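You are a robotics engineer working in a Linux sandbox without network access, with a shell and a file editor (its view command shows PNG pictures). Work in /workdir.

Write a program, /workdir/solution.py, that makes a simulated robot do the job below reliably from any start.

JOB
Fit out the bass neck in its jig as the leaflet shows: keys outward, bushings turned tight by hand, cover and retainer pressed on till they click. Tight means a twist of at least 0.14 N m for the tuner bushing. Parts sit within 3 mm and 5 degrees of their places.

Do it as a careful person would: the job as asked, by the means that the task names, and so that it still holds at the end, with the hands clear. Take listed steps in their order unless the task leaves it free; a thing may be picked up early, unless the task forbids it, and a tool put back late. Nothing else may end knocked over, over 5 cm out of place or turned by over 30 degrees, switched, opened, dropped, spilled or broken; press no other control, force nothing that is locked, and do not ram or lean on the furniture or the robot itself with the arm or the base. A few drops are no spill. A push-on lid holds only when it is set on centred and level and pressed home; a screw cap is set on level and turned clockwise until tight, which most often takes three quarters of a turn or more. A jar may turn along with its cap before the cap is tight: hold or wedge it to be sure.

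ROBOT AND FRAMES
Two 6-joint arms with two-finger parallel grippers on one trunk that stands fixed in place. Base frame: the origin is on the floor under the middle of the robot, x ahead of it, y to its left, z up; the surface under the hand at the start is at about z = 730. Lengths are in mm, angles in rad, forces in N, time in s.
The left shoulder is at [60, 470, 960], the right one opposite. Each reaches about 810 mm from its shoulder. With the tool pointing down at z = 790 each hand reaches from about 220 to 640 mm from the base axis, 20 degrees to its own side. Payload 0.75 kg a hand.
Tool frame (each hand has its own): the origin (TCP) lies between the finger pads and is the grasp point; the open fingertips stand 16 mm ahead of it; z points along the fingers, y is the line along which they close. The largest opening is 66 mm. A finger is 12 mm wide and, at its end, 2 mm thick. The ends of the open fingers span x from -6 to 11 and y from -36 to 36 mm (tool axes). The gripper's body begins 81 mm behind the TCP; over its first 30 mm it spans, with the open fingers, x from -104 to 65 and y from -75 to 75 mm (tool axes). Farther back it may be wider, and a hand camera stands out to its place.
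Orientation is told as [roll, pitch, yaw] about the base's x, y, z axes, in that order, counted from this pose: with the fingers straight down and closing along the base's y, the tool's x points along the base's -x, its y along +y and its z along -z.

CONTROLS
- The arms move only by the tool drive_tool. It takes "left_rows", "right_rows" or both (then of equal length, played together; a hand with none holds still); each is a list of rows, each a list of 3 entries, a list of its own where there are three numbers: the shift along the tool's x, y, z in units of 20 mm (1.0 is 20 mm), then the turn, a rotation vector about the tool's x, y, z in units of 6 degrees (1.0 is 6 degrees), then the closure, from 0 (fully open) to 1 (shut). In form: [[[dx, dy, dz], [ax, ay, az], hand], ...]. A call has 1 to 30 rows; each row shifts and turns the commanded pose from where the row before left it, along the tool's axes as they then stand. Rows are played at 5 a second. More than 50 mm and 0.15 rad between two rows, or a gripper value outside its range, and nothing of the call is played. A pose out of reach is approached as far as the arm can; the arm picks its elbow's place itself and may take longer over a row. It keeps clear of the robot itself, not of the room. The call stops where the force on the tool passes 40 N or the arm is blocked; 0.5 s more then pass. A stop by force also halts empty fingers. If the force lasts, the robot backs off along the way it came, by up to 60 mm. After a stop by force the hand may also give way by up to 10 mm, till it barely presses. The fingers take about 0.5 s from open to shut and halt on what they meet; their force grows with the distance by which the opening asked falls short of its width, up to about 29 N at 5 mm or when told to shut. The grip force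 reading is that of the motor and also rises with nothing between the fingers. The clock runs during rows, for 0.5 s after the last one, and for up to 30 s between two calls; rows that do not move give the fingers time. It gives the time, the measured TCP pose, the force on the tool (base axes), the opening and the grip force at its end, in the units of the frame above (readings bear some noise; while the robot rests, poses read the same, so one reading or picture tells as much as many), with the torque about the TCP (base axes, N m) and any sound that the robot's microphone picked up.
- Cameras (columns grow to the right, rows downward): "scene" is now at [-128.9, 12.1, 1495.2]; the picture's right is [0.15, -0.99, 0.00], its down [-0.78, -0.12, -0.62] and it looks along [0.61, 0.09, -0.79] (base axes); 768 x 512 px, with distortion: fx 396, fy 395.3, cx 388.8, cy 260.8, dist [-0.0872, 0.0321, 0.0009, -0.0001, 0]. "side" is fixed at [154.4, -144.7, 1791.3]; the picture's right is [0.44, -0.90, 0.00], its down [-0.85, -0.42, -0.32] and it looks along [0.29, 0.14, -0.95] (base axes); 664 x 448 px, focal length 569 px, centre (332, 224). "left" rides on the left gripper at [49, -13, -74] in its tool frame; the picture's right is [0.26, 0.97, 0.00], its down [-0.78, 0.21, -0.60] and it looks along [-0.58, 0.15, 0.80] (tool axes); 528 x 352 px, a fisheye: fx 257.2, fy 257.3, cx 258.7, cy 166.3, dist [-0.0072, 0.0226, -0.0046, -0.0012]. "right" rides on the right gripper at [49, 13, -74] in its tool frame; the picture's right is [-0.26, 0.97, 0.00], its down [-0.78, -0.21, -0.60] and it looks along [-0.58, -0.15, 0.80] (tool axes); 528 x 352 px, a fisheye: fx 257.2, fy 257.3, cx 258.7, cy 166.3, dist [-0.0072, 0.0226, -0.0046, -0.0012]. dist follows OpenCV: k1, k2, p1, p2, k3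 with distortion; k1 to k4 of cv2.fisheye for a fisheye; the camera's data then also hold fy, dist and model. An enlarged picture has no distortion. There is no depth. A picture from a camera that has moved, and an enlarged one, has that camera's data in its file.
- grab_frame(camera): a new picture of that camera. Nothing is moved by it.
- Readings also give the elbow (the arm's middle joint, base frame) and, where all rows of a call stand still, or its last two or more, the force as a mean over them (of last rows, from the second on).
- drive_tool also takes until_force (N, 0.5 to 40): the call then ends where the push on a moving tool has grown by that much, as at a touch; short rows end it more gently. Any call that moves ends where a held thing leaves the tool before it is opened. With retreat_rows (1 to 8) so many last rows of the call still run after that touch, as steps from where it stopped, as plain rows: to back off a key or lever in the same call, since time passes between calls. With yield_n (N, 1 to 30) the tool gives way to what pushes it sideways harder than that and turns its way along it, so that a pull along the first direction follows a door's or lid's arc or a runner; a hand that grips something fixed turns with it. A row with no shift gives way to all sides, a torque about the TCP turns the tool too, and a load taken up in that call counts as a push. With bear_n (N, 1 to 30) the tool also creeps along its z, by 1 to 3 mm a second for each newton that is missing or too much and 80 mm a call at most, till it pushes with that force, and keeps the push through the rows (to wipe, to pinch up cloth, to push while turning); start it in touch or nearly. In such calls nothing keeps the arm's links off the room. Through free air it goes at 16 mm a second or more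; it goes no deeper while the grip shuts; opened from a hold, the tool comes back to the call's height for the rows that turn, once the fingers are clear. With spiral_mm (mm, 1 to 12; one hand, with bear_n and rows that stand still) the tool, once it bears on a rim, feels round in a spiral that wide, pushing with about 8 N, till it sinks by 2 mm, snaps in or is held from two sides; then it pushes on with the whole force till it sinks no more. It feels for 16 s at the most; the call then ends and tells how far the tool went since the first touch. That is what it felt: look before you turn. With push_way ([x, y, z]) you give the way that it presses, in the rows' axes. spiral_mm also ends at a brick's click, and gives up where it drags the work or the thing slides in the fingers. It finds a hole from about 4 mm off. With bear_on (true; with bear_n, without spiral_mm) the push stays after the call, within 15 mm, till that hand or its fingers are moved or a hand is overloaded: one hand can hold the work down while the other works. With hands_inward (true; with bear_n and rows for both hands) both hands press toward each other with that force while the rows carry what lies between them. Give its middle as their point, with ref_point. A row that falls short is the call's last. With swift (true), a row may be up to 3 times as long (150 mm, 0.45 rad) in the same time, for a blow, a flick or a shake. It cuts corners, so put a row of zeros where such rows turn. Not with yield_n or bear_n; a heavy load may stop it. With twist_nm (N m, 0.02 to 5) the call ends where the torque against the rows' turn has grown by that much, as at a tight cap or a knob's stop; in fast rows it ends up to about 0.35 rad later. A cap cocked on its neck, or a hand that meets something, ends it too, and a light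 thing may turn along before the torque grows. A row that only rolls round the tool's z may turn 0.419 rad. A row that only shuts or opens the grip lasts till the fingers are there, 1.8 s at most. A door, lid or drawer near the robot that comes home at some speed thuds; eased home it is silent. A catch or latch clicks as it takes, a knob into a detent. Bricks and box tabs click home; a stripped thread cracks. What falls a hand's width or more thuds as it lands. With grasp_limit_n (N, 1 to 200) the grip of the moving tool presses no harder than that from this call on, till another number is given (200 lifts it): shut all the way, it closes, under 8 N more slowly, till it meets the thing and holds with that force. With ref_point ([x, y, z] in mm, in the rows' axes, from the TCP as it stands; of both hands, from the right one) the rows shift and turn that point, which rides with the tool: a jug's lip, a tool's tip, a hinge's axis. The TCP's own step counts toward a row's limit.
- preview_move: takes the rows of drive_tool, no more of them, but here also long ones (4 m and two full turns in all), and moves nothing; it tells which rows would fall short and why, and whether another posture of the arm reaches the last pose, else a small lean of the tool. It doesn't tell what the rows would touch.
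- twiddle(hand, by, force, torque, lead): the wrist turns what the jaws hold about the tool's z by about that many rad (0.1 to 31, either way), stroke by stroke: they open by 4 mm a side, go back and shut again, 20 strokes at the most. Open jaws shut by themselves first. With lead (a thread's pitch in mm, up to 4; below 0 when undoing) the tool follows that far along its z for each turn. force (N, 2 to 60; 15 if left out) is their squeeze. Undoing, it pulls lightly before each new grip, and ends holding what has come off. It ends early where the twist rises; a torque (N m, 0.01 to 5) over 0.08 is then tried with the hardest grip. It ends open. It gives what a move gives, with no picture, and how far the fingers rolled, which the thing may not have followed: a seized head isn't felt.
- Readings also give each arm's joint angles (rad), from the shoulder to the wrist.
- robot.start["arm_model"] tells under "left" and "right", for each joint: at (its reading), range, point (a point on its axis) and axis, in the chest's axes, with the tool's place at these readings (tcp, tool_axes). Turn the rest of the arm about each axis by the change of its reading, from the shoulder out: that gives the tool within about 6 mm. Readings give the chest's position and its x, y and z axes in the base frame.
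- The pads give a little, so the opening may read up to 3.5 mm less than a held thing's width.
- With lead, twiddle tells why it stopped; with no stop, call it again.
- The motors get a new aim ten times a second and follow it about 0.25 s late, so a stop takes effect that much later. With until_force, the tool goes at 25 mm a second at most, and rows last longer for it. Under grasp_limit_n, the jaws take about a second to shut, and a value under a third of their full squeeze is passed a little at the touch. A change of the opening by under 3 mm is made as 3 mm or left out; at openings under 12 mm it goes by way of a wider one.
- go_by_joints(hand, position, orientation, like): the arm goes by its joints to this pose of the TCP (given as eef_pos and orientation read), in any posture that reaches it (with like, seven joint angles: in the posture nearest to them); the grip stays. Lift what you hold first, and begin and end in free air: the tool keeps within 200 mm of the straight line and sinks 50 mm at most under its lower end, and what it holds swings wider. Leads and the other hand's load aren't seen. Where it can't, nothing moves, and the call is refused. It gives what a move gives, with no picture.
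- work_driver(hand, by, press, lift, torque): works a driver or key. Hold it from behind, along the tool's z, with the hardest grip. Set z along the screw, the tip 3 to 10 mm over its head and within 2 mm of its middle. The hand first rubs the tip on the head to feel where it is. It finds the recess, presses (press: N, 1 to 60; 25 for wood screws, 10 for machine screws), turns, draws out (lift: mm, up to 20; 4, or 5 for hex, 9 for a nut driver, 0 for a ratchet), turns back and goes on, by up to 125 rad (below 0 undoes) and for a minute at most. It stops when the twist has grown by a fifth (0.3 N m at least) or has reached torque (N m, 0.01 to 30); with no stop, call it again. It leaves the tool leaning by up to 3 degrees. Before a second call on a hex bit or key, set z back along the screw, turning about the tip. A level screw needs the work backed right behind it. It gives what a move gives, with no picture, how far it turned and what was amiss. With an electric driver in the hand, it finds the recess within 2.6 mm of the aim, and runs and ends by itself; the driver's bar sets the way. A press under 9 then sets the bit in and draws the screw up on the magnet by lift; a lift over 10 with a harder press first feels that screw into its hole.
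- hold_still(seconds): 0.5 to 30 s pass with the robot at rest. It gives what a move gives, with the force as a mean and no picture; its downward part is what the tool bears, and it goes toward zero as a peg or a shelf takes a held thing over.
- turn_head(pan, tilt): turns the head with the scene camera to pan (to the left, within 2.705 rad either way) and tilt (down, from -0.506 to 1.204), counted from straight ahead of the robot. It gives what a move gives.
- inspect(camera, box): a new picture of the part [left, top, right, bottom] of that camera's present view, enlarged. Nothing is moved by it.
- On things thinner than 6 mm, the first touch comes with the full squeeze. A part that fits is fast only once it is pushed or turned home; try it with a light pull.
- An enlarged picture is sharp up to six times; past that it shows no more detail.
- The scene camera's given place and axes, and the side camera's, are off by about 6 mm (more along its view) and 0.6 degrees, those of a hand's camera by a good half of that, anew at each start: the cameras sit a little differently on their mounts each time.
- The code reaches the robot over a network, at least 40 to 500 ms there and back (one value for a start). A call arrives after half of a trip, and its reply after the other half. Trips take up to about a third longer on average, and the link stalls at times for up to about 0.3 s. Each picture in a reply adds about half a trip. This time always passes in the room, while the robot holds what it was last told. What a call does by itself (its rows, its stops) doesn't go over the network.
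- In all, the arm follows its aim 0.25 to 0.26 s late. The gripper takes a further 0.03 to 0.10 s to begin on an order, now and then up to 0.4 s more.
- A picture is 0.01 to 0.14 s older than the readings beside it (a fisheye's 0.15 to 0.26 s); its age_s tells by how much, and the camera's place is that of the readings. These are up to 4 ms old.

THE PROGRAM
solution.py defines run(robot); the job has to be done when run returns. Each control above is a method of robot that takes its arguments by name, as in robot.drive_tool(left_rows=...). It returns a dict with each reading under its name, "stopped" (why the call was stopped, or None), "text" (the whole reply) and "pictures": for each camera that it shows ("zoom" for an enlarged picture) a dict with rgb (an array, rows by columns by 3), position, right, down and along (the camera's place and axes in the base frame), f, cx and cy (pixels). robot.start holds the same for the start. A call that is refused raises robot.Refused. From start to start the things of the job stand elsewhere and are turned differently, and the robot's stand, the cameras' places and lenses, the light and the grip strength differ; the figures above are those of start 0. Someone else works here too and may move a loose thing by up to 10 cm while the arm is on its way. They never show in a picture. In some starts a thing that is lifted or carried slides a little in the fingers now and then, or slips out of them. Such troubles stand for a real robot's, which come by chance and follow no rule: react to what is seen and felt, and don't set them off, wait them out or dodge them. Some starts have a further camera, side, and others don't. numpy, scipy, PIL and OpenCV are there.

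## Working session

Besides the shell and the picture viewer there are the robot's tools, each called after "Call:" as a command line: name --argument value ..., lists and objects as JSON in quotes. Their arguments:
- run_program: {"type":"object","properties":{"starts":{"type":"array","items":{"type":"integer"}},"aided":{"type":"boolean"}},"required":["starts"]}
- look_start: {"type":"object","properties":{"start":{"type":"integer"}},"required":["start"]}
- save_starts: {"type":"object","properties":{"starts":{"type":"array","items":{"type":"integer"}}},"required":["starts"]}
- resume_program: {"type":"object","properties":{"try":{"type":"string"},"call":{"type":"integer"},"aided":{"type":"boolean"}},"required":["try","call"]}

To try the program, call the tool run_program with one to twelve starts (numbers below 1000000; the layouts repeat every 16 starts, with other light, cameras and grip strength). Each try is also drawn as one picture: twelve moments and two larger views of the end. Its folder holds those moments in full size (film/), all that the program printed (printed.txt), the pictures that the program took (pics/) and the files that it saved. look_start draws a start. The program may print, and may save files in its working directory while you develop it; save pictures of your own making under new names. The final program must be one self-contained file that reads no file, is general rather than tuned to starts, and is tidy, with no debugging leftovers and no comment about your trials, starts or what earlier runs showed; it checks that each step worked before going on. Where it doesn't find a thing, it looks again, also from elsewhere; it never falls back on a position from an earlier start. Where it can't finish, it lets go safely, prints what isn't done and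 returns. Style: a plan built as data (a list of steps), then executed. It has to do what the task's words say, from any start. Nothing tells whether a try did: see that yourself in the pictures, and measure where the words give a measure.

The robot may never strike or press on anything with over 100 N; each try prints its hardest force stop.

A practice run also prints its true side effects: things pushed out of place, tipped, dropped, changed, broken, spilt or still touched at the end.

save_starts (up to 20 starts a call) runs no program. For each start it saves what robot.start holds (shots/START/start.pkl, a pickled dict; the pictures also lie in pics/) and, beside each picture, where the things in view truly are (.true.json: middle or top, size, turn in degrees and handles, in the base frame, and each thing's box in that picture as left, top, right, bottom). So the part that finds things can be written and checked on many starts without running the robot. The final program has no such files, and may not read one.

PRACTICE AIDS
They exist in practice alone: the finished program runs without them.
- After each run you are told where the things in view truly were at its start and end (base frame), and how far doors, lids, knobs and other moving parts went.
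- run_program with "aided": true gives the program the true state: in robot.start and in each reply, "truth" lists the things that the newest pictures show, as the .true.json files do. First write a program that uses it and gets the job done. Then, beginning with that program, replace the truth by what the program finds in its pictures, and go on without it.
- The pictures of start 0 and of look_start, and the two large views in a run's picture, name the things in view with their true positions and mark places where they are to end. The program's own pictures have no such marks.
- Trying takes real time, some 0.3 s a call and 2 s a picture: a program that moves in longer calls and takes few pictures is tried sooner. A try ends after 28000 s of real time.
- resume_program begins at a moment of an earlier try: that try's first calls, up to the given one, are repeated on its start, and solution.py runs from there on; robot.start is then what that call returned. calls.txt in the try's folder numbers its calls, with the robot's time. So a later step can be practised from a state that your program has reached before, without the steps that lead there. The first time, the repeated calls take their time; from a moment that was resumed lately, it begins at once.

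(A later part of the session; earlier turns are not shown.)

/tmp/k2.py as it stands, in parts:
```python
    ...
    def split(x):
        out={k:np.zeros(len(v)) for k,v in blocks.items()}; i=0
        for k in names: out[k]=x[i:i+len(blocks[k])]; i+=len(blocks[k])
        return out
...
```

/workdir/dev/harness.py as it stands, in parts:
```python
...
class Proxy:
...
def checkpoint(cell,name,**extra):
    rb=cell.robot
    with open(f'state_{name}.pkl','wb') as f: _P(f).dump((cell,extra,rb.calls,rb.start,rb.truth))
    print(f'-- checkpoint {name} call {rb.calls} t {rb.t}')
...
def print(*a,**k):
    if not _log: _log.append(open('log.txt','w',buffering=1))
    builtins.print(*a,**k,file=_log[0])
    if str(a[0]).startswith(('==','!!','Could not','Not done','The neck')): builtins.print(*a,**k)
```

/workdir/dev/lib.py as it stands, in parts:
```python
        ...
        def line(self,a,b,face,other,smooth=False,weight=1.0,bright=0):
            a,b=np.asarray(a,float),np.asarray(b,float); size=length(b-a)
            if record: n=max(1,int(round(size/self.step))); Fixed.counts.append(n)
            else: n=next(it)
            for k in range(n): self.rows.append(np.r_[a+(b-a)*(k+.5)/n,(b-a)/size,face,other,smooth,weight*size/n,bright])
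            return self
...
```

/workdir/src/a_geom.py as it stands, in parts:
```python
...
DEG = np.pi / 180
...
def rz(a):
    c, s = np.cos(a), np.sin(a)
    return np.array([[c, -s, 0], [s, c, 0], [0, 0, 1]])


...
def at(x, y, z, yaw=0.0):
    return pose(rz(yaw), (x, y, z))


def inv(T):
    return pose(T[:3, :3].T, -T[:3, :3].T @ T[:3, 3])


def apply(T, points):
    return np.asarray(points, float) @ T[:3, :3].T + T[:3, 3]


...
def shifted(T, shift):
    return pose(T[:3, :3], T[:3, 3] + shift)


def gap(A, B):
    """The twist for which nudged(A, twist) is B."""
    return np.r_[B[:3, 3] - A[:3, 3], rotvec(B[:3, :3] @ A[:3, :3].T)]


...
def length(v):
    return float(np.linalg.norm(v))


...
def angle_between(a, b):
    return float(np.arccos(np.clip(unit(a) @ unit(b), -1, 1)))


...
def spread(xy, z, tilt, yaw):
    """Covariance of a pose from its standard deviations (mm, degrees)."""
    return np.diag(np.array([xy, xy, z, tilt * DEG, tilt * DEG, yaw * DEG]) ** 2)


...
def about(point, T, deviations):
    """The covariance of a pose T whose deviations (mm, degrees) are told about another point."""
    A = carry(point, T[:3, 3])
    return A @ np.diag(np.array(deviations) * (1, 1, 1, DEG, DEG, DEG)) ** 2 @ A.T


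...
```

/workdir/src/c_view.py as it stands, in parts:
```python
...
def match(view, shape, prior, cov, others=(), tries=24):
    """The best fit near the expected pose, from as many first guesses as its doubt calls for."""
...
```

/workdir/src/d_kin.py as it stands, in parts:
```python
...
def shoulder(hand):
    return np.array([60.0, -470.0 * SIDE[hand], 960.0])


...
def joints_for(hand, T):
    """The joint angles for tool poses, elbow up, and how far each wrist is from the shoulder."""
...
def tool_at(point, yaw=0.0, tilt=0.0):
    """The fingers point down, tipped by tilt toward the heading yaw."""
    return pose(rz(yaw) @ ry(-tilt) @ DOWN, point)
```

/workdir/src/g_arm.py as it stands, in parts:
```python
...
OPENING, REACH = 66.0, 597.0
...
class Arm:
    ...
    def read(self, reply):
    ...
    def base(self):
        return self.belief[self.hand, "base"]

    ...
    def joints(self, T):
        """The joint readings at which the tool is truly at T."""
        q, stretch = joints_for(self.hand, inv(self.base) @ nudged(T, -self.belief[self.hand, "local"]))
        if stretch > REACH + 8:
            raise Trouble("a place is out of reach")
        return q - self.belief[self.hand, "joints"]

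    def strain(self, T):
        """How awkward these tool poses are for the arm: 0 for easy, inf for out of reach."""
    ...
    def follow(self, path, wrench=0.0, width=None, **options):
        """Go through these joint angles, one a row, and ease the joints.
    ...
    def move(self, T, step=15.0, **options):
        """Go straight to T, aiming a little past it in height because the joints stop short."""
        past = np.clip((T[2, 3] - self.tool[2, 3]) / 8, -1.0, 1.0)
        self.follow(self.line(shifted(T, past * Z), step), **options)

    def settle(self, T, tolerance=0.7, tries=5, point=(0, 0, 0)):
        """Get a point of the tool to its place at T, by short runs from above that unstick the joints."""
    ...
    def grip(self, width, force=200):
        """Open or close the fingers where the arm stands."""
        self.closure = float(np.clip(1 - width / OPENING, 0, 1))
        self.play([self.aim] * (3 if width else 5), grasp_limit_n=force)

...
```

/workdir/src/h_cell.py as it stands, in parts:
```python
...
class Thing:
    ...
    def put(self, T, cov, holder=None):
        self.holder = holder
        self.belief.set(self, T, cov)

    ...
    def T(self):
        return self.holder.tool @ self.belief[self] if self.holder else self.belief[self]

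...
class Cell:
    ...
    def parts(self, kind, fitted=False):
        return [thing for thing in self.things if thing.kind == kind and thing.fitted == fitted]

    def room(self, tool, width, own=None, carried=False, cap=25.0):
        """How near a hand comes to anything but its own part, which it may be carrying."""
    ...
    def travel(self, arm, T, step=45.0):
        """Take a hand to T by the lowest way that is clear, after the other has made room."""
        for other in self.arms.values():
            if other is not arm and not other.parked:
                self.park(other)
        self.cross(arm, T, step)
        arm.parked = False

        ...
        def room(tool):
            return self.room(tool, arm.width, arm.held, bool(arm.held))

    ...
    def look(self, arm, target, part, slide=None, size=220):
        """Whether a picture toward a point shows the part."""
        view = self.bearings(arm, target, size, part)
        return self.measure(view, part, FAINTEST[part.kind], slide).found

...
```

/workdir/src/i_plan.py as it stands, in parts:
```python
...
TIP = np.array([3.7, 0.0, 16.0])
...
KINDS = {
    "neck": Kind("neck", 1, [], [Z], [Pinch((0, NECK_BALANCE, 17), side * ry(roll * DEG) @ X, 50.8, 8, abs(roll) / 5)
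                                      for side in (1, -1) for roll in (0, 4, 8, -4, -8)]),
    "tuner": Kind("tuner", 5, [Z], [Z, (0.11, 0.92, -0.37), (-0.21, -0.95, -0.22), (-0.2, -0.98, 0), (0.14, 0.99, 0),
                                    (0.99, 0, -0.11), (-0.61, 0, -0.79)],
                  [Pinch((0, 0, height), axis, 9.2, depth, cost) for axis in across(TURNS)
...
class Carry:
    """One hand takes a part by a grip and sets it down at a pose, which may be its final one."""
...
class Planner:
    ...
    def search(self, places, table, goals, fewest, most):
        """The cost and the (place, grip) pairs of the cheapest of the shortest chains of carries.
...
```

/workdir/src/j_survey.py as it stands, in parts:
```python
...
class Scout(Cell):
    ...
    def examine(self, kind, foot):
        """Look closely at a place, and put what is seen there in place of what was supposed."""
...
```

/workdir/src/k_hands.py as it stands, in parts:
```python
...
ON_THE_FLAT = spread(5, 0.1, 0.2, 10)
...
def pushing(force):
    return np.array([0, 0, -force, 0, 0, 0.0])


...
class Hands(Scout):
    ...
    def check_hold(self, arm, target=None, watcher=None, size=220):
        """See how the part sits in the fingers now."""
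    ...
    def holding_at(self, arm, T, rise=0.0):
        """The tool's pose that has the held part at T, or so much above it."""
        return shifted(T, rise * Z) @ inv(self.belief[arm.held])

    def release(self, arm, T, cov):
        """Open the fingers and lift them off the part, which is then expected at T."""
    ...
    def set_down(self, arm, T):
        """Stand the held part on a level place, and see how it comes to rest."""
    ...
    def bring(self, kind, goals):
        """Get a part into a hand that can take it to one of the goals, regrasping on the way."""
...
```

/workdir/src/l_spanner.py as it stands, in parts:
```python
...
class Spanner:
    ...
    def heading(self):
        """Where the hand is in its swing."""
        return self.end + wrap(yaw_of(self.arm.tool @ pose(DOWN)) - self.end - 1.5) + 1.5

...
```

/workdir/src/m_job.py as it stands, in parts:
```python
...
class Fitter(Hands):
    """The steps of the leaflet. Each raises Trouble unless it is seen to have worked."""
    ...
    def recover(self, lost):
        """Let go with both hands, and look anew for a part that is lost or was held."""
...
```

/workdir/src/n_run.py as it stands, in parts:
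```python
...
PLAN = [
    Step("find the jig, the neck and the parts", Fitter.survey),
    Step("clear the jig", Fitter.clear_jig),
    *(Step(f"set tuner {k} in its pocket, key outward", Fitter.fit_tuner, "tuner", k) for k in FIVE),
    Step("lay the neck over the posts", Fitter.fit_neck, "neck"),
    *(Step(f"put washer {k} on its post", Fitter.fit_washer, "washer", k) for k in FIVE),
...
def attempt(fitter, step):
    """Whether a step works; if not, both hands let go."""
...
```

```bash
cd /workdir; dev/lg 052_start222 804 852 | cut -c1-200 | head -48; echo ....; dev/lg 052_start214 62 80 | cut -c1-200 | head -32;  dev/lg 052_start214 903 924 | cut -c1-220 | head -32
```

```text
[804] look r neck:0.94/641 tuner:0.53/405! bushing:0.69/552 d[0.50 -0.38 -4.96 | -0.0 -0.0 -28.9]
#### step 18 set the nut in its slot call 804 t 2105.1
[807] look r kit:0.94/611
[809] look r kit:0.98/496
[809] examine nut [-73. -387. -11.] -> [('nut', ([-73.4, -385.7, -9.9]), 'up', ([0. , 0.04, 1.]), 78)] ['nut:0.76/408 d[-0.41 0.05 0.14 | 0.5 2.5 0.1]'] calls 5 cpu 9.2
[809] t=2117.1 plan nut right final=False from [-73. -386. -10.] to [-0. -220. 0.] tilt -10 -10 st [385, 501] w=5 d=1.5 poor=True cpu 1.4
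[811] look r kit:0.96/317 nut:0.80/734 d[0.43 -0.48 0.41 | -0.7 -2.4 0.2]
[813] settle 2x [0.89 0.19 -0.41]
[814] look r kit:0.91/265 nut:0.82/846
[815] push [0.83 1.79 5.62] F [-1. 0.2 14.8] w 12.1 Mz 0.02
[816] move [-0.57 0.09 -0.27] F [1.8 2.8 -1.]
[817] look r kit:0.93/353 nut:0.79/770
[818] settle 1x [-0.27 -0.62 -0.74]
[819] push [1. 1.9 7.27] F [-4.1 -5.3 9.8] w 12.1 Mz -0.04
[820] move [-0.18 -0.34 0.24] F [-0.9 -0.9 -1.1]
[821] look r kit:0.95/308 nut:0.80/762
[823] settle 2x [-0.21 -0.62 -0.28]
[824] push [1.81 1.76 7.33] F [-2.4 -4.1 15.2] w 12.1 Mz 0.01
[825] move [0.15 -0.44 -0.65] F [1.3 1.9 -0.8]
[826] look r kit:0.91/311 nut:0.71/690
[829] settle 3x [-0.16 -0.06 0.9]
[830] push [2.56 3.27 7.01] F [-3.1 -3.1 13.6] w 12.1 Mz -0.05
[831] move [-0.49 -0.43 -0.25] F [-0.3 -1.1 -1.5]
Could not set the nut in its slot: the fingers do not get round the nut.
!! at call 831
[832] grip 24 -> 24.2 0.1
#### step 18 set the nut in its slot call 833 t 2174.8
[833] t=2174.8 plan nut right final=False from [-73. -386. -10.] to [-0. -220. 0.] tilt 14 15 st [369, 479] w=45.3 d=2 poor=False cpu 1.0
[835] look r kit:0.97/495 nut:0.72/721
[836] settle 1x [0.09 -0.98 0.35]
[837] look r kit:0.97/618 nut:0.70/760
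[838] push [1.93 0.9 7.56] F [-4.6 -9.2 15.2] w 50.8 Mz 0.04
[839] move [-0.16 0.2 0.08] F [1. 2.1 -1.6]
[840] look r kit:0.97/545 nut:0.75/721
[841] settle 1x [0.3 0.03 0.31]
[842] push [3.03 2.21 8.97] F [-0.4 -5.5 20.1] w 50.8 Mz 0.11
[843] move [-0.04 0.29 0.38] F [2.7 3.2 -2.2]
[844] look r kit:0.97/525 nut:0.74/725
[845] settle 1x [-0.19 -0.41 0.44]
[846] push [3.07 2.94 8.67] F [-3.7 -6.6 20.7] w 50.8 Mz 0.15
[847] move [-0.14 -0.19 -0.42] F [-0.9 1.7 -0.5]
[848] look r kit:0.97/505 nut:0.73/733
[849] settle 1x [-0.66 -0.42 0.57]
[850] push [0.52 2.29 2.19] F [-1.9 -0.5 1.1] w 52.4 Mz 0.02
[851] move [0.15 0.82 0.19] F [2.3 1.9 -2.6]
Could not set the nut in its slot: the fingers do not get round the nut.
!! at call 851
[852] grip 52 -> 52.4 0.1
....
[62] look r kit:0.95/1927
[62] t=145.3 survey cpu 44 neck [-0.11 -0.06 0.00 | 0.0 0.0 -0.0]
tuner 265*@(345,152,-0) 234*@(245,233,0) 220*@(245,109,0) 216*@(245,47,0) 196*@(317,314,-0)
washer 179*@(72,6,8) 169*@(72,62,8) 160*@(72,230,8) 157*@(72,174,8) 155*@(72,118,8)
bushing 225*@(64,-392,-0) 200*@(219,-355,-0) 184*@(152,-392,-0) 145*@(114,-487,-1) 144*@(176,-496,-10)
nut 186*@(237,-288,-0)
cover 134*@(-56,-426,-2)
retainer 80*@(36,-428,-0) 32@(109,82,0)
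#### step 1 clear the jig call 62 t 145.3
[64] look r kit:0.98/1077
[64] examine nut [237. -288. 0.] -> [('nut', ([236.7, -288.4, 0.]), 'up', ([0., 0., 1.]), 109)] ['nut:0.63/491'] calls 2 cpu 0.8
[64] t=150.3 plan nut right final=True from [237. -288. 0.] to [120. -365. 0.] tilt 25 25 st [531, 434] w=45.3 d=2 poor=False cpu 0.1
[66] look r nut:0.70/799
[67] settle 1x [0.27 0.8 0.84]
[68] look r kit:0.97/536 nut:0.69/833
[69] push [0.38 -1.11 -0.3] F [-1.4 -1. -2.3] w 65.9 Mz -0.03
[70] grip 0 -> 44.5 7.9
[71] move [-0.76 -1.31 -3.63] F [1. 1. -1.6]
[72] look r nut:0.56/765 d[1.44 0.47 -0.08 | 2.3 -6.9 -1.5]
[73] grip 0 -> 43.8 31.7
[75] look r kit:0.96/1121 nut:0.77/608 d[-0.34 -3.70 2.52 | -42.1 -0.7 1.8]
[76] move [0.06 1.8 2.45] F [-1.7 -0.4 1.3]
[77] grip 53 -> 52.8 0.0
[78] move [0.62 0.17 0.8] F [2.8 1.7 -0.1]
[79] look r kit:0.86/2064 nut:0.44/717 d[0.89 11.48 -0.04 | 0.0 -0.0 -0.0]
#### step 2 set tuner 1 in its pocket, key outward call 79 t 190.4
[903] look r neck:0.91/697 tuner:0.53/427! bushing:0.69/603 d[0.26 -0.43 -5.24 | 0.2 0.1 25.3]
#### step 18 set the nut in its slot call 903 t 2548.4
[903] t=2548.4 plan nut right final=True from [121. -352. 2.] to [146. -123. 49.] tilt -35 -35 st [427, 564] w=45.3 d=2 poor=False cpu 0.1
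[906] look r kit:0.85/863 neck:0.61/477 nut:0.04/762!
Could not set the nut in its slot: a nut is not where it was seen.
!! at call 906
[907] grip 66 -> 65.6 0.1
[910] look r kit:0.88/639 neck:0.64/352
[910] examine nut [121. -352. 0.] -> [('nut', ([122.1, -361.7, 2.6]), 'up', ([0.01, 1. , -0.02]), 0)] ['nut:0.80/419'] calls 2 cpu 1.2
#### step 18 set the nut in its slot call 910 t 2571.2
plan: none
[912] look r kit:0.92/178
[915] settle 3x [1.14 0.48 -0.5]
[916] move [-1.24 0.19 0.53] F [-1.6 -0.7 0.4]
[917] move [-0.57 -1.21 -0.17] F [1.9 0.6 -1.3]
[919] look r kit:0.91/652 neck:0.66/285
[919] examine nut [122. -366. 0.] -> [('nut', ([131.6, -372.2, 2.6]), 'up', ([0.01, 1. , -0.02]), 1)] ['nut:0.79/409'] calls 2 cpu 1.0
[919] shove True
plan: none
Could not set the nut in its slot: no way is seen to carry the nut.
!! at call 919
[920] grip 66 -> 65.9 0.0
[923] look r kit:0.91/645 neck:0.74/283
[923] examine nut [132. -377. 0.] -> [('nut', ([131.6, -372.2, 2.7]), 'up', ([0.01, 1. , -0.04]), 1)] ['nut:0.79/385'] calls 2 cpu 1.4
#### step 18 set the nut in its slot call 923 t 2601.3
plan: none
Could not set the nut in its slot: no way is seen to carry the nut.
!! at call 923
[924] grip 66 -> 65.9 0.1
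```

```bash
cd /workdir; for r in 215 221; do grep -n "examine\|plan\|Could\|shove\|^     tuner" runs/052_start$r/log.txt | sed 's/array//g; s/  */ /g' | cut -c1-190 | tail -n +$([ $r = 215 ] && echo 18 || echo 1) | head -42; echo; done; grep "examine\|^     tuner" runs/052_start216/log.txt | sed 's/array//g; s/  */ /g' | cut -c1-190 | head -16
```

```text
198:Could not set tuner 5 in its pocket, key outward: stopped in row 6 (right hand): the held thing left the tool; the commanded pose is now the measured one.
203:[286] examine tuner [ 80. -120. -0.] -> [] ['neck:0.80/1037'] calls 5 cpu 22.2
207: tuner 50*@(72,-31,0)
215:[318] examine tuner [ 72. -31. 0.] -> [('tuner', ([ 84.4, -33.7, 23.7]), 'up', ([ 0.09, 0.92, -0.38]), -122)] ['tuner:0.61/703'] calls 4 cpu 12.4
216:plan: none
217:Could not set tuner 5 in its pocket, key outward: no way is seen to carry the tuner.
221:[322] examine tuner [ 54. -38. 0.] -> [('tuner', ([ 84.3, -34.4, 23.6]), 'up', ([ 0.1 , 0.92, -0.38]), -121)] ['tuner:0.59/371'] calls 2 cpu 1.9
224:plan: none
225:Could not set tuner 5 in its pocket, key outward: no way is seen to carry the tuner.
229:[326] examine tuner [ 53. -39. 0.] -> [('tuner', ([ 84.3, -34.3, 23.6]), 'up', ([ 0.1 , 0.92, -0.38]), -121)] ['tuner:0.58/723'] calls 2 cpu 1.8

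19: tuner 245*@(299,151,0) 234*@(260,60,0) 220*@(344,266,-0) 211*@(245,233,0) 50*@(303,365,0)
30:[66] examine tuner [299. 151. 0.] -> [('tuner', ([297.3, 173.8, 0.1]), 'up', ([-0. , -0.01, 1. ]), -66)] ['tuner:0.71/837'] calls 4 cpu 2.3
31:[66] t=130.8 plan tuner left final=True from [297. 174. 0.] to [ 123. -238. 12.] tilt 45 45 st [529, 563] w=9.2 d=8 poor=False cpu 0.1
43:Could not set tuner 1 in its pocket, key outward: stopped in row 13 (left hand): the held thing left the tool; the commanded pose is now the measured one.
48:[87] examine tuner [130. -44. 12.] -> [] ['kit:0.92/438'] calls 5 cpu 15.9
52: tuner 240*@(260,60,0) 213*@(344,266,-0) 208*@(245,233,0) 50*@(225,-3,0) 50*@(303,366,0)
59:[117] examine tuner [260. 60. 0.] -> [('tuner', ([249.3, 41.2, 0.6]), 'up', ([-0., 0., 1.]), 77)] ['tuner:0.76/847'] calls 2 cpu 1.7
60:[117] t=238.7 plan tuner left final=True from [249. 41. 1.] to [ 169. -200. 12.] tilt 40 40 st [522, 566] w=9.2 d=8 poor=False cpu 0.1
80:[140] examine tuner [344. 266. -0.] -> [('tuner', ([324.1, 257. , 0.3]), 'up', ([-0., -0., 1.]), 42)] ['tuner:0.71/815'] calls 2 cpu 2.1
81:[140] t=290.0 plan tuner left final=False from [324. 257. 0.] to [ 44. -139. 0.] tilt 25 25 st [527, 493] w=9.2 d=8 poor=False cpu 0.9
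94:[156] t=323.2 plan tuner right final=True from [ 45. -141. 0.] to [ 169. -304. 12.] tilt 20 20 st [508, 483] w=9.2 d=8 poor=False cpu 0.0
114:[182] examine tuner [245. 233. 0.] -> [('tuner', ([223.8, 240.2, 0.3]), 'up', ([-0., -0., 1.]), 0)] ['tuner:0.74/841'] calls 4 cpu 2.7
115:[182] t=382.2 plan tuner left final=False from [224. 240. 0.] to [ 45. -133. 0.] tilt 15 15 st [475, 515] w=9.2 d=8 poor=False cpu 0.8
123:Could not set tuner 3 in its pocket, key outward: stopped in row 9 (left hand): the held thing left the tool; the commanded pose is now the measured one.
128:[200] examine tuner [97. -1. -0.] -> [('washer', ([71.7, 6. , 8.4]), 'up', ([ 0.02, -0. , 1. ]), 4)] ['washer:0.66/375'] calls 5 cpu 21.5
132: tuner 218*@(146,101,12) 50*@(225,-3,0) 50*@(303,365,0)
139:[230] examine tuner [146. 101. 12.] -> [('tuner', ([125.2, 108. , 11.9]), 'up', ([-0., -0., 1.]), 0)] ['tuner:0.74/782'] calls 2 cpu 2.2
140:[230] t=483.1 plan tuner left final=False from [125. 108. 12.] to [ 44. -139. 0.] tilt 15 15 st [422, 519] w=9.2 d=8 poor=False cpu 0.7
153:[246] t=516.3 plan tuner right final=True from [ 46. -142. 1.] to [ 169. -252. 12.] tilt 20 20 st [516, 519] w=9.2 d=8 poor=False cpu 0.1
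182:[285] examine tuner [225. -3. 0.] -> [('tuner', ([202. , 13.1, 15.1]), 'up', ([-0.19, -0.97, -0.17]), -92)] ['tuner:0.53/521'] calls 6 cpu 33.2
183:plan: none
190:[296] examine tuner [222. -14. 0.] -> [('tuner', ([205.6, 11.7, 15. ]), 'up', ([-0.23, -0.96, -0.13]), -78)] ['tuner:0.57/354'] calls 4 cpu 13.0
191:[296] shove True
192:plan: none
199:[307] examine tuner [231. -11. 0.] -> [('tuner', ([208.6, 12.5, 15. ]), 'up', ([-0.22, -0.97, -0.13]), -63)] ['tuner:0.62/305'] calls 4 cpu 24.2
200:[307] shove True
201:plan: none
207:[316] examine tuner [239. -3. 0.] -> [('tuner', ([212.1, 14.9, 16.2]), 'up', ([-0.22, -0.95, -0.22]), -51)] ['tuner:0.62/408'] calls 2 cpu 1.8
208:[316] shove True
209:plan: none
215:[325] examine tuner [245. 6. 0.] -> [('tuner', ([214.6, 21.3, 16.2]), 'up', ([-0.22, -0.95, -0.22]), -47)] ['tuner:0.66/386'] calls 2 cpu 1.8
216:[325] shove True
217:plan: none
223:[332] examine tuner [248. 14. 0.] -> [('tuner', ([217.6, 29.9, 16.1]), 'up', ([-0.22, -0.95, -0.22]), -47)] ['tuner:0.65/393'] calls 2 cpu 1.8
224:[332] shove True
225:plan: none
231:[340] examine tuner [251. 23. 0.] -> [('tuner', ([217. , 34.4, 16.3]), 'up', ([-0.22, -0.95, -0.23]), -39)] ['tuner:0.71/407'] calls 2 cpu 2.4
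232:[340] shove True
233:plan: none
239:[349] examine tuner [251. 33. 0.] -> [('tuner', ([218.5, 44.9, 16.3]), 'up', ([-0.22, -0.95, -0.23]), -40)] ['tuner:0.69/409'] calls 2 cpu 2.0
240:[349] shove True
241:plan: none

 tuner 242*@(332,39,0) 240*@(302,179,0) 227*@(245,109,0) 223*@(245,233,0) 50*@(279,360,0)
[66] examine tuner [332. 39. 0.] -> [('tuner', ([310. , 42.9, 0.7]), 'up', ([-0., -0., 1.]), 10)] ['tuner:0.68/744'] calls 4 cpu 2.6
[86] examine tuner [302. 179. 0.] -> [('tuner', ([323.3, 172.1, 0.3]), 'up', ([ 0., -0., 1.]), 178)] ['tuner:0.66/826'] calls 2 cpu 1.9
[108] examine tuner [245. 109. 0.] -> [('tuner', ([223.9, 115.8, 0.4]), 'up', ([-0., 0., 1.]), 0)] ['tuner:0.68/827'] calls 2 cpu 1.8
[132] examine tuner [245. 233. 0.] -> [] ['kit:0.89/248'] calls 4 cpu 1.5
 tuner 221*@(312,309,0) 50*@(279,360,0)
[162] examine tuner [312. 309. 0.] -> [('tuner', ([289.7, 307.4, 0.7]), 'up', ([-0., -0., 1.]), 21)] ['tuner:0.67/806'] calls 2 cpu 1.7
[204] examine tuner [279. 360. 0.] -> [] [] calls 6 cpu 28.9
 tuner 50*@(279,360,0)
[236] examine tuner [279. 360. 0.] -> [] [] calls 4 cpu 32.3
[240] examine bushing [109. 74. 0.] -> [] ['kit:0.82/786'] calls 4 cpu 23.6
[244] examine bushing [328. 337. 0.] -> [] ['kit:0.78/129'] calls 4 cpu 22.6
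[248] examine nut [309. 391. -10.] -> [] [] calls 4 cpu 20.2
[252] examine bushing [ 60. -360. -0.] -> [('bushing', ([ 59.4, -360.6, 0.2]), 'up', ([-0.01, -0.01, 1. ]), 44)] ['bushing:0.79/537'] calls 4 cpu 0.8
[254] examine bushing [ 198. -380. -0.] -> [('bushing', ([ 197.8, -380.2, 0.4]), 'up', ([ 0.01, -0.01, 1. ]), 35)] ['bushing:0.67/539'] calls 2 cpu 0.5
[304] examine tuner [ 75. 371. -14.] -> [] ['neck:0.79/127'] calls 4 cpu 23.8
```

```bash
cd /workdir; dev/lg 052_start218 835 892 | sed 's/array//g; s/  */ /g' | cut -c1-170 | head -62; echo ....; dev/lg 052_start219 742 791 | sed 's/array//g; s/  */ /g' | cut -c1-170 | head -36
```

```text
[835] look r kit:0.98/578 cover:0.80/485
[836] settle 1x [-0.75 -0.46 -0.01]
[837] look r kit:0.98/526 cover:0.85/535
[838] push [0.01 0.31 -0.19] F [0.3 -0.7 -0.6] w 51.0 Mz -0.01
[839] grip 0 -> 30.3 8.2
[840] move [0.11 0.51 1.16] F [1.3 1.2 -1.]
[841] look r kit:0.98/562 cover:0.85/478 d[-0.76 -0.20 2.07 | -0.5 0.3 -0.6]
[842] grip 0 -> 29.5 32.2
[844] look r kit:0.91/356 neck:0.84/793 cover:0.83/445
[847] settle 3x [0.1 0.7 -0.07]
[848] look r kit:0.90/335 neck:0.79/753 cover:0.84/464
[849] move [0.79 1.37 3.02] F [-5.7 -5.5 -0.8]
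[850] push [0.81 1.53 4.69] F [2. 3.3 8.9] w 29.5 Mz 0.03
[851] push [-0.18 -0.04 2.09] F [-4.86 -5.01 0.87] w 29.5 Mz -0.01
[852] push [-0.21 -0.26 2.09] F [-4.6 -5.4 1.] w 29.5 Mz 0.00
[853] push [-0.02 -0.13 1.68] F [-5.35 -5.74 2.67] w 29.7 Mz -0.02
[854] push [-0.27 -0.51 1.9] F [-6.4 -6.2 -0.5] w 29.5 Mz 0.02
[855] push [-0.13 -0.38 1.76] F [1.57 2.01 7.43] w 29.7 Mz -0.04
[856] move [-0.17 -0.47 -1.01] F [-1.6 -1.3 -0.2]
[857] look r kit:0.91/346 neck:0.82/794 cover:0.84/451
[858] settle 1x [-0.43 0.06 -0.03]
[859] look r kit:0.91/327 neck:0.80/719 cover:0.81/463
[860] move [1.1 0.95 2.15] F [-2. -2.7 0.8]
[861] push [1.02 1.17 4.48] F [2.1 3.4 8.6] w 29.5 Mz -0.00
[862] push [1.2 0.84 4.68] F [2.88 3.32 9.06] w 29.5 Mz 0.01
[863] push [0.09 0.16 2.18] F [-1.4 -0.4 2.8] w 29.5 Mz 0.02
[864] push [-0.12 -0.25 2.57] F [-1.58 -1.43 3.83] w 29.5 Mz 0.01
[865] push [-0.25 -0. 2.] F [-1.7 -0.4 5.4] w 29.7 Mz -0.01
[866] push [-0.67 0.13 2.1] F [-4.55 -4.55 2.88] w 29.5 Mz -0.04
[867] move [0.13 -0.47 -0.41] F [-1.2 -1. -1.]
[868] look r kit:0.91/355 neck:0.81/804 cover:0.86/450
[871] settle 3x [0.99 0.9 -0.2]
[872] look r kit:0.86/344 neck:0.82/783 cover:0.85/459
[873] move [0.95 0.3 2.59] F [-0.5 -0.8 0.6]
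[874] push [0.67 0.97 4.87] F [0.7 2.2 9.] w 29.5 Mz -0.02
[875] push [-0.58 -0.06 2.17] F [-2.17 -2. 4.44] w 29.5 Mz 0.03
[876] push [-1. -0.08 2.18] F [-6. -6.5 0.8] w 29.5 Mz -0.02
[877] push [-0.79 -0.13 2.19] F [-3.92 -4.42 5.24] w 29.5 Mz -0.01
[878] push [-0.8 -0.11 2.08] F [-0.7 -1.2 9.1] w 29.7 Mz -0.01
[879] push [-0.74 -0.18 2.07] F [1.73 2.78 9.87] w 29.7 Mz -0.02
[880] move [-0.89 -0.35 -0.92] F [1.2 1.2 -0.8]
[881] look r kit:0.91/341 neck:0.83/770 cover:0.84/456
[882] settle 1x [-0.43 0.54 0.37]
[883] look r kit:0.91/328 neck:0.78/708 cover:0.84/455
[884] move [0.22 1. 2.47] F [-3.7 -4. -0.8]
[885] push [0.35 1.46 4.86] F [1. 1.6 8.2] w 29.5 Mz 0.03
[886] push [-0.66 0.25 2.46] F [-4.04 -4.11 3.63] w 29.5 Mz 0.01
[887] push [-0.71 0.17 2.46] F [-6. -7.3 1.3] w 29.5 Mz -0.01
[888] push [-0.67 0.34 2.26] F [3.02 4.01 9.63] w 29.7 Mz -0.06
[889] push [-0.75 0.45 2.15] F [2.9 2.6 10.1] w 29.7 Mz -0.03
[890] push [-0.83 0.51 2.25] F [-3.43 -3.19 4.17] w 29.7 Mz -0.01
[891] move [-0.47 -0.75 -1.31] F [0.3 -0.5 -0.7]
Could not press the cover on: the cover does not go in.
!! at call 891
....
[742] settle 2x [0.21 -0.22 0.49]
[743] look r kit:0.72/169 neck:0.91/760 nut:0.62/488
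[744] move [-0.56 1.08 1.25] F [-0.4 -1.6 0.9]
[745] push [-1.74 0.36 0.78] F [-2.5 -3.2 5.7] w 3.6 Mz 0.04
[746] push [-1.36 0.83 0.7] F [2.01 5.79 6.82] w 3.6 Mz -0.05
[747] push [-2.61 0.76 0.77] F [-3.4 -4.9 2.2] w 3.6 Mz -0.04
[748] push [-1.76 1.23 0.78] F [-1.84 -3.78 4.25] w 3.6 Mz 0.04
[749] push [-1.85 1.18 0.77] F [3.5 7.1 5.2] w 3.6 Mz -0.02
[750] push [-1.79 1.82 0.72] F [2.3 6.42 6.52] w 3.6 Mz -0.01
[751] move [-1.02 -0.07 -2.62] F [2.3 5.2 -1.1]
[752] look r kit:0.73/169 neck:0.90/769 nut:0.57/487
[755] settle 3x [-1.3 0.1 -1.05]
[756] look r kit:0.70/170 neck:0.91/822 nut:0.60/472
[757] move [-1.28 0.09 -1.78] F [0.4 1.7 -0.7]
[758] push [-1.09 -0.11 0.92] F [-3.7 -8.1 3.] w 3.6 Mz -0.02
[759] push [-1.54 -0.35 0.92] F [-1.49 -3.23 2.] w 3.6 Mz 0.01
[760] push [-0.84 -0.06 0.53] F [0.5 2. 7.3] w 3.6 Mz 0.00
[761] push [-0.63 0.07 0.71] F [2.62 6.86 5.18] w 3.6 Mz -0.02
[762] push [-0.72 0.41 0.54] F [1.7 5.8 9.] w 3.6 Mz -0.01
[763] push [-1.5 0.29 0.6] F [-2.22 -4.91 2.81] w 3.6 Mz 0.03
[764] move [-0.72 -1.07 -3.92] F [1.2 1.8 -1.4]
[765] look r kit:0.73/171 neck:0.90/772 nut:0.61/476
[768] settle 3x [0.79 0.73 2.72]
[769] look r kit:0.72/160 neck:0.90/752 nut:0.57/489
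[770] move [0.19 0.89 1.2] F [0.9 2.7 4.5]
[771] push [-1.02 0.26 0.69] F [-1.5 -2.4 5.] w 3.6 Mz -0.03
[772] push [-0.83 0.28 0.66] F [2.35 5.78 5.3] w 3.6 Mz -0.00
[773] push [0.4 0.74 0.77] F [-4. -7.9 3.9] w 3.6 Mz -0.02
[774] push [-1.34 0.57 0.83] F [0.05 0.81 4.04] w 3.6 Mz -0.05
[775] push [-0.75 1.16 0.75] F [-1.8 -3.7 3.5] w 3.6 Mz -0.02
[776] push [-1.68 1.28 0.74] F [2.93 8.34 8.] w 3.6 Mz -0.03
[777] move [-0.02 0.25 -2.23] F [-0.5 -1.1 -0.6]
[778] look r kit:0.73/166 neck:0.90/758 nut:0.57/486
[781] settle 3x [-0.38 -1.62 -0.61]
[782] look r kit:0.73/171 neck:0.89/798 nut:0.55/477
[783] move [0.88 0.32 -0.72] F [3.7 7.4 0.6]
```

```bash
cd /workdir; python - <<'E'
import re,glob
for f in sorted(glob.glob('runs/052_*/log.txt')+glob.glob('runs/045_start1/log.txt')):
    L=open(f).read().split('\n'); on=False; out=''
    for l in L:
        m=re.match(r'#### step (\d+)',l)
        if m:
            if out: print(out); out=''
            on=m[1] in('18','19','20'); out=f'{f[5:17]} {m[1]}:' if on else ''; got=False
        if not on: continue
        if 'plan' in l and 'final=True' in l: got=True; out+=' plan'+re.sub(r'.*tilt','',l).split('st')[0]+re.search(r'w=\S+',l)[0]
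        if not got: continue
        m=re.search(r'push \[(.*?)\] F \[(.*?)\]',l)
        if m: out+=' %.1f/%.0f'%(float(m[1].split()[2]),float(m[2].split()[2]))
        elif 'settle' in l: out+=' |'
        elif 'grip' in l: out+=' G'
        elif 'heard' in l: out+=' '+l.split('heard')[1][:22]
        elif 'Could' in l: out+=' XX'
    if out: print(out)
E
```

```text
045_start1/l 18: plan -5 -5 w=5 d=1.5 cpu 0.0w=5 | G | 0.3/4 0.9/2 G
045_start1/l 19: plan -15 -15 w=18.3 d=2.2 cpu 0.0w=18.3 | G | -1.2/0 0.8/-0 G | 0.4/5 -0.1/10 : snap -0.9/13
045_start1/l 20: plan -5 -5 w=16 d=3.0 cpu 0.0w=16 | G | 3.0/7 2.9/9 3.0/3 2.9/4 | 3.1/3 3.0/5 3.1/5 -0.3/-0 : snap 0.9/7 G | 1.6/11 1.6/11 1.5/16 1.3/21 1.6/25 1.5/34 XX G plan 0 0 w=16 d=3.0 cpu 0.1w=16 | G : pop | 3.0/5 2.9/6 3.2/7 3.1/7 | 3.1/7 3.1/4 3.0/8 3.1/5 | 3.2/3 -2.2/-1 1.9/5 G | 2.0/7 : snap 0.7/13
052_start210 18: plan 5 5 w=5 | -0.4/-1 G G | -0.7/8 0.3/3 G
052_start210 19: plan 0 0 w=30.8 | -0.2/-1 G G | 5.2/8 5.3/13 5.1/10 5.2/7 5.2/5 2.0/6 | 4.7/8 4.5/6 4.7/6 1.9/1 1.8/5 1.8/4 | 1.8/3 1.7/7 1.7/5 1.7/6 1.8/1 1.6/10 | 4.0/7 3.9/7 1.8/3 1.6/10 1.7/8 1.7/5 XX G
052_start210 19: plan 1 0 w=30.8 | -0.1/0 G G | 2.3/8 2.2/5 2.2/6 2.1/7 2.1/2 2.0/1 | 2.7/6 2.6/2 2.2/3 1.6/3 1.4/4 1.2/4 | 2.1/4 2.1/6 1.7/6 1.5/7 1.3/2 1.2/4 | 2.7/7 1.9/3 1.9/4 1.9/5 1.6/4 1.5/4 XX G
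052_start210 19: plan 24 25 w=30.8 | -0.4/-1 G G | 2.2/4 2.2/7 -1.4/0 0.3/2 G | 0.1/9 0.1/12 -0.1/16 : snap -0.8/16
052_start210 20: plan -5 -5 w=16 | 0.4/-1 G G | -2.1/-0 0.8/7 G | : snap 0.9/3
052_start211 18: plan -29 -30 w=5 | -0.0/-1 G G | 0.9/8 0.9/5 0.9/3 0.8/4 1.0/4 1.1/3 | 1.2/6 1.0/8 1.2/5 1.5/2 1.1/5 1.1/5 | 3.6/3 1.4/5 1.4/2 1.1/6 1.1/5 1.4/5 | 1.5/1 1.3/7 1.7/2 1.3/3 1.3/4 1.2/6 XX G
052_start211 18: plan -30 -30 w=5 | 0.9/-0 G G | 0.9/1 0.7/4 0.5/6 0.6/5 1.2/0 0.4/3 | 0.3/4 0.3/5 0.1/7 1.2/5 G
052_start211 19: plan 20 20 w=30.8 | 0.7/-1 G G | -1.3/7 0.0/-2 G | -0.1/5 -0.8/13 : snap -1.6/14
052_start211 20: plan 14 15 w=16 | 0.1/-1 G G | -2.9/-2 1.6/2 G | : snap 0.6/5
052_start214 18: plan -35 -35 w=45.3 XX G
052_start214 18:
052_start214 18:
052_start218 18: plan -15 -15 w=5 | 0.5/-2 G G | 0.1/4 1.1/2 G
052_start218 19: plan 1 0 w=30.8 | -0.2/-1 G G | 4.7/9 2.1/1 2.1/1 1.7/3 1.9/-0 1.8/7 | 4.5/9 4.7/9 2.2/3 2.6/4 2.0/5 2.1/3 | 4.9/9 2.2/4 2.2/1 2.2/5 2.1/9 2.1/10 | 4.9/8 2.5/4 2.5/1 2.3/10 2.1/10 2.2/4 XX G
052_start218 19: plan -1 0 w=30.8 | -0.0/-1 G G | 1.6/3 1.5/6 1.6/4 1.6/4 1.6/5 1.5/8 | 3.7/4 3.5/3 2.0/3 1.9/8 2.0/3 2.1/3 | 1.8/8 1.8/7 1.8/6 1.9/5 1.8/9 1.6/8 | 2.0/3 2.1/3 1.9/4 1.8/9 1.8/8 2.0/3 XX G
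052_start218 19: plan 1 0 w=30.8 | 1.1/-0 G G | 0.3/1 -0.0/5 G | 0.4/6 0.1/12 : snap -1.0/14
052_start218 20: plan -10 -10 w=16 | 1.0/1 G G | -3.1/2 : snap 0.3/4 G | 2.2/5
052_start219 18: plan -30 -30 w=5 | -0.2/0 G G | 0.8/6 0.7/7 0.8/2 0.8/4 0.8/5 0.7/7 | 0.9/3 0.9/2 0.5/7 0.7/5 0.5/9 0.6/3 | 0.7/5 0.7/5 0.8/4 0.8/4 0.8/4 0.7/8 | 0.8/4 1.3/1 0.8/8 0.9/4 0.9/1 0.7/2 XX G
052_start219 18: plan -27 -30 w=45.3 | -1.0/0 | -0.5/-1 G G | -0.9/1 0.1/6 G
052_start219 19: plan 25 25 w=30.8 | 1.2/1 G G | -2.0/-0 0.4/4 G | 0.6/6 0.1/13 : snap -0.8/16
052_start219 20: plan 34 -55 w=16 | -0.5/1 G G | -3.1/2 -1.6/1 G | : snap 0.9/10
052_start220 18: plan -35 -35 w=5 | 0.7/0 G G | 0.3/6 2.1/1 G
052_start220 19: plan 39 35 w=30.8 | plan -36 -35 w=30.8 | -0.3/-1 G G | 0.5/4 0.6/4 0.4/7 0.6/2 0.5/6 0.5/5 | 4.5/9 0.2/2 0.8/4 G | 1.3/6 0.9/13 : snap 0.1/15
052_start220 20: plan 20 20 w=16 | -1.1/-1 | 0.1/-1 G XX G
052_start220 20: plan 19 20 w=16 | -0.3/-1 G G | : snap -4.7/-2 0.5/6 G | 2.0/7
052_start222 18:
052_start222 18:
052_start222 18:
```

```bash
cd /workdir; cat > dev/e26.py <<'E'
def run(robot):
    import traceback
    rb=Proxy(robot); f=Fitter(rb); attempt(f,PLAN[0]); checkpoint(f,'0')
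    arm=f.arms['right']; rng=np.random.default_rng(int(abs(arm.base[0,3])*1000)%100000); sh=apply(arm.base,shoulder('right'))
    spots=[(x,y,0) for x in (-8,66) for y in range(-300,-20,10)]
    f.kit  # neck still lies at x=0, so use the strip between neck and jig
    spot=min([np.array((70.,y,0)) for y in range(-140,-39,5)],key=lambda p:abs(length((p-sh)[:2])-590))
    for k in range(3):
        try:
            a,part,goal=f.bring('washer',[at(*spot)]); f.set_down(a,goal); break
        except Trouble as e: print('Could not',e); f.recover(e.lost)
    log=open('trials.txt','w',buffering=1)
    for n in range(26):
        try:
            part=min(f.parts('washer'),key=lambda p:length(p.T[:3,3]-spot))
            if length(part.T[:3,3]-spot)>40 or not part.sure: 
                part=f.examine('washer',spot)
            tilt=rng.choice([10,22,35,35,-25,-35]); force=rng.choice([4,9,200]); push=rng.choice([4,11]); more=rng.choice([8,20]); off=rng.choice([-2,0,2]); c=part.T[:3,3]*(1,1,0)
            def tool_for(c,yaw): return tool_at(c+0.2*Z+off*np.sign(tilt)*rz(yaw)@X,yaw,tilt*DEG)@at(-TIP[0]-4.6*np.sign(tilt),0,-TIP[2])
            yaws=[y for y in arm.heading(c)+np.arange(0,360,10)*DEG if f.room(shifted(tool_for(c,y),4*Z),44,part,cap=3)>2]
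            cost=arm.strain(np.array([tool_for(c,y) for y in yaws])); yaw=yaws[cost.argmin()]
            if cost.min()==np.inf: continue
            pinch=KINDS['washer'].pinches[1]; opening=21.5+more; arm.closure=1-opening/OPENING
            f.travel(arm,shifted(tool_for(c,yaw),24*Z)); f.look(arm,c,part,ON_THE_FLAT); c=part.T[:3,3]*(1,1,0)
            arm.settle(shifted(tool_for(c,yaw),8*Z),1.0,3); f.look(arm,c,part,ON_THE_FLAT); c=part.T[:3,3]*(1,1,0); T=tool_for(c,yaw)
            arm.follow(arm.line(shifted(T,-Z),5),pushing(4))
            if push>4: arm.follow([arm.joints(shifted(T,-Z))]*2,pushing(push))
            miss=gap(T,arm.tool); F=arm.force[2]; way=rz(yaw)@X*np.sign(tilt)
            arm.grip(0,force); w=arm.width; miss2=gap(T,arm.tool)
            row=[tilt,force,push,more,off,miss[:3]@way,miss[:3]@T[:3,1],miss[2],miss[3:]@way/DEG,F,w,miss2[2],joints_for('right',inv(arm.base)@T)[1]]
            if w>17:
                inside=inv(arm.tool)@part.T; inside[1,3]-=apply(inside,pinch.point)[1]
                part.put(inside,about(apply(inside,pinch.point),inside,(1,.3,.7,.8,4,3)),arm); arm.held,arm.job,arm.taken_at=part,Carry(arm,inv(inside),pinch,None,False,False),arm.tool
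                try:
                    arm.move(shifted(arm.tool,22*Z),6); f.check_hold(arm)
                    corner=apply(arm.tool,(TIP[0]+4.6*np.sign(tilt),0,TIP[2])); d=part.T[:3,3]-corner
                    row+=[1,d@way,d[2],angle_between(part.T[:3,2],Z)/DEG,arm.width]
                    arm.move(f.holding_at(arm,at(*spot),2.5),8); f.release(arm,at(*spot),spread(2,.1,.2,3))
                except Trouble as e: row+=[-1,0,0,0,arm.width]; f.recover(part)
            else:
                row+=[0,0,0,0,0]; arm.grip(30); arm.move(shifted(arm.tool,25*Z),9); part.put(part.T,spread(4,.1,.2,3))
            print(*['%.2f'%v for v in row],file=log)
        except (Trouble,rb.Refused) as e: print('trouble',e); f.recover(None)
        except Exception: print('!! '+traceback.format_exc()[-500:]); break
    print('== done',rb.calls,rb.t)
E
dev/mk dev/e26.py; grep -n "def tool_at" -A6 src/*.py
```

```text
src/d_kin.py:70:def tool_at(point, yaw=0.0, tilt=0.0):
src/d_kin.py-71-    """The fingers point down, tipped by tilt toward the heading yaw."""
src/d_kin.py-72-    return pose(rz(yaw) @ ry(-tilt) @ DOWN, point)
```

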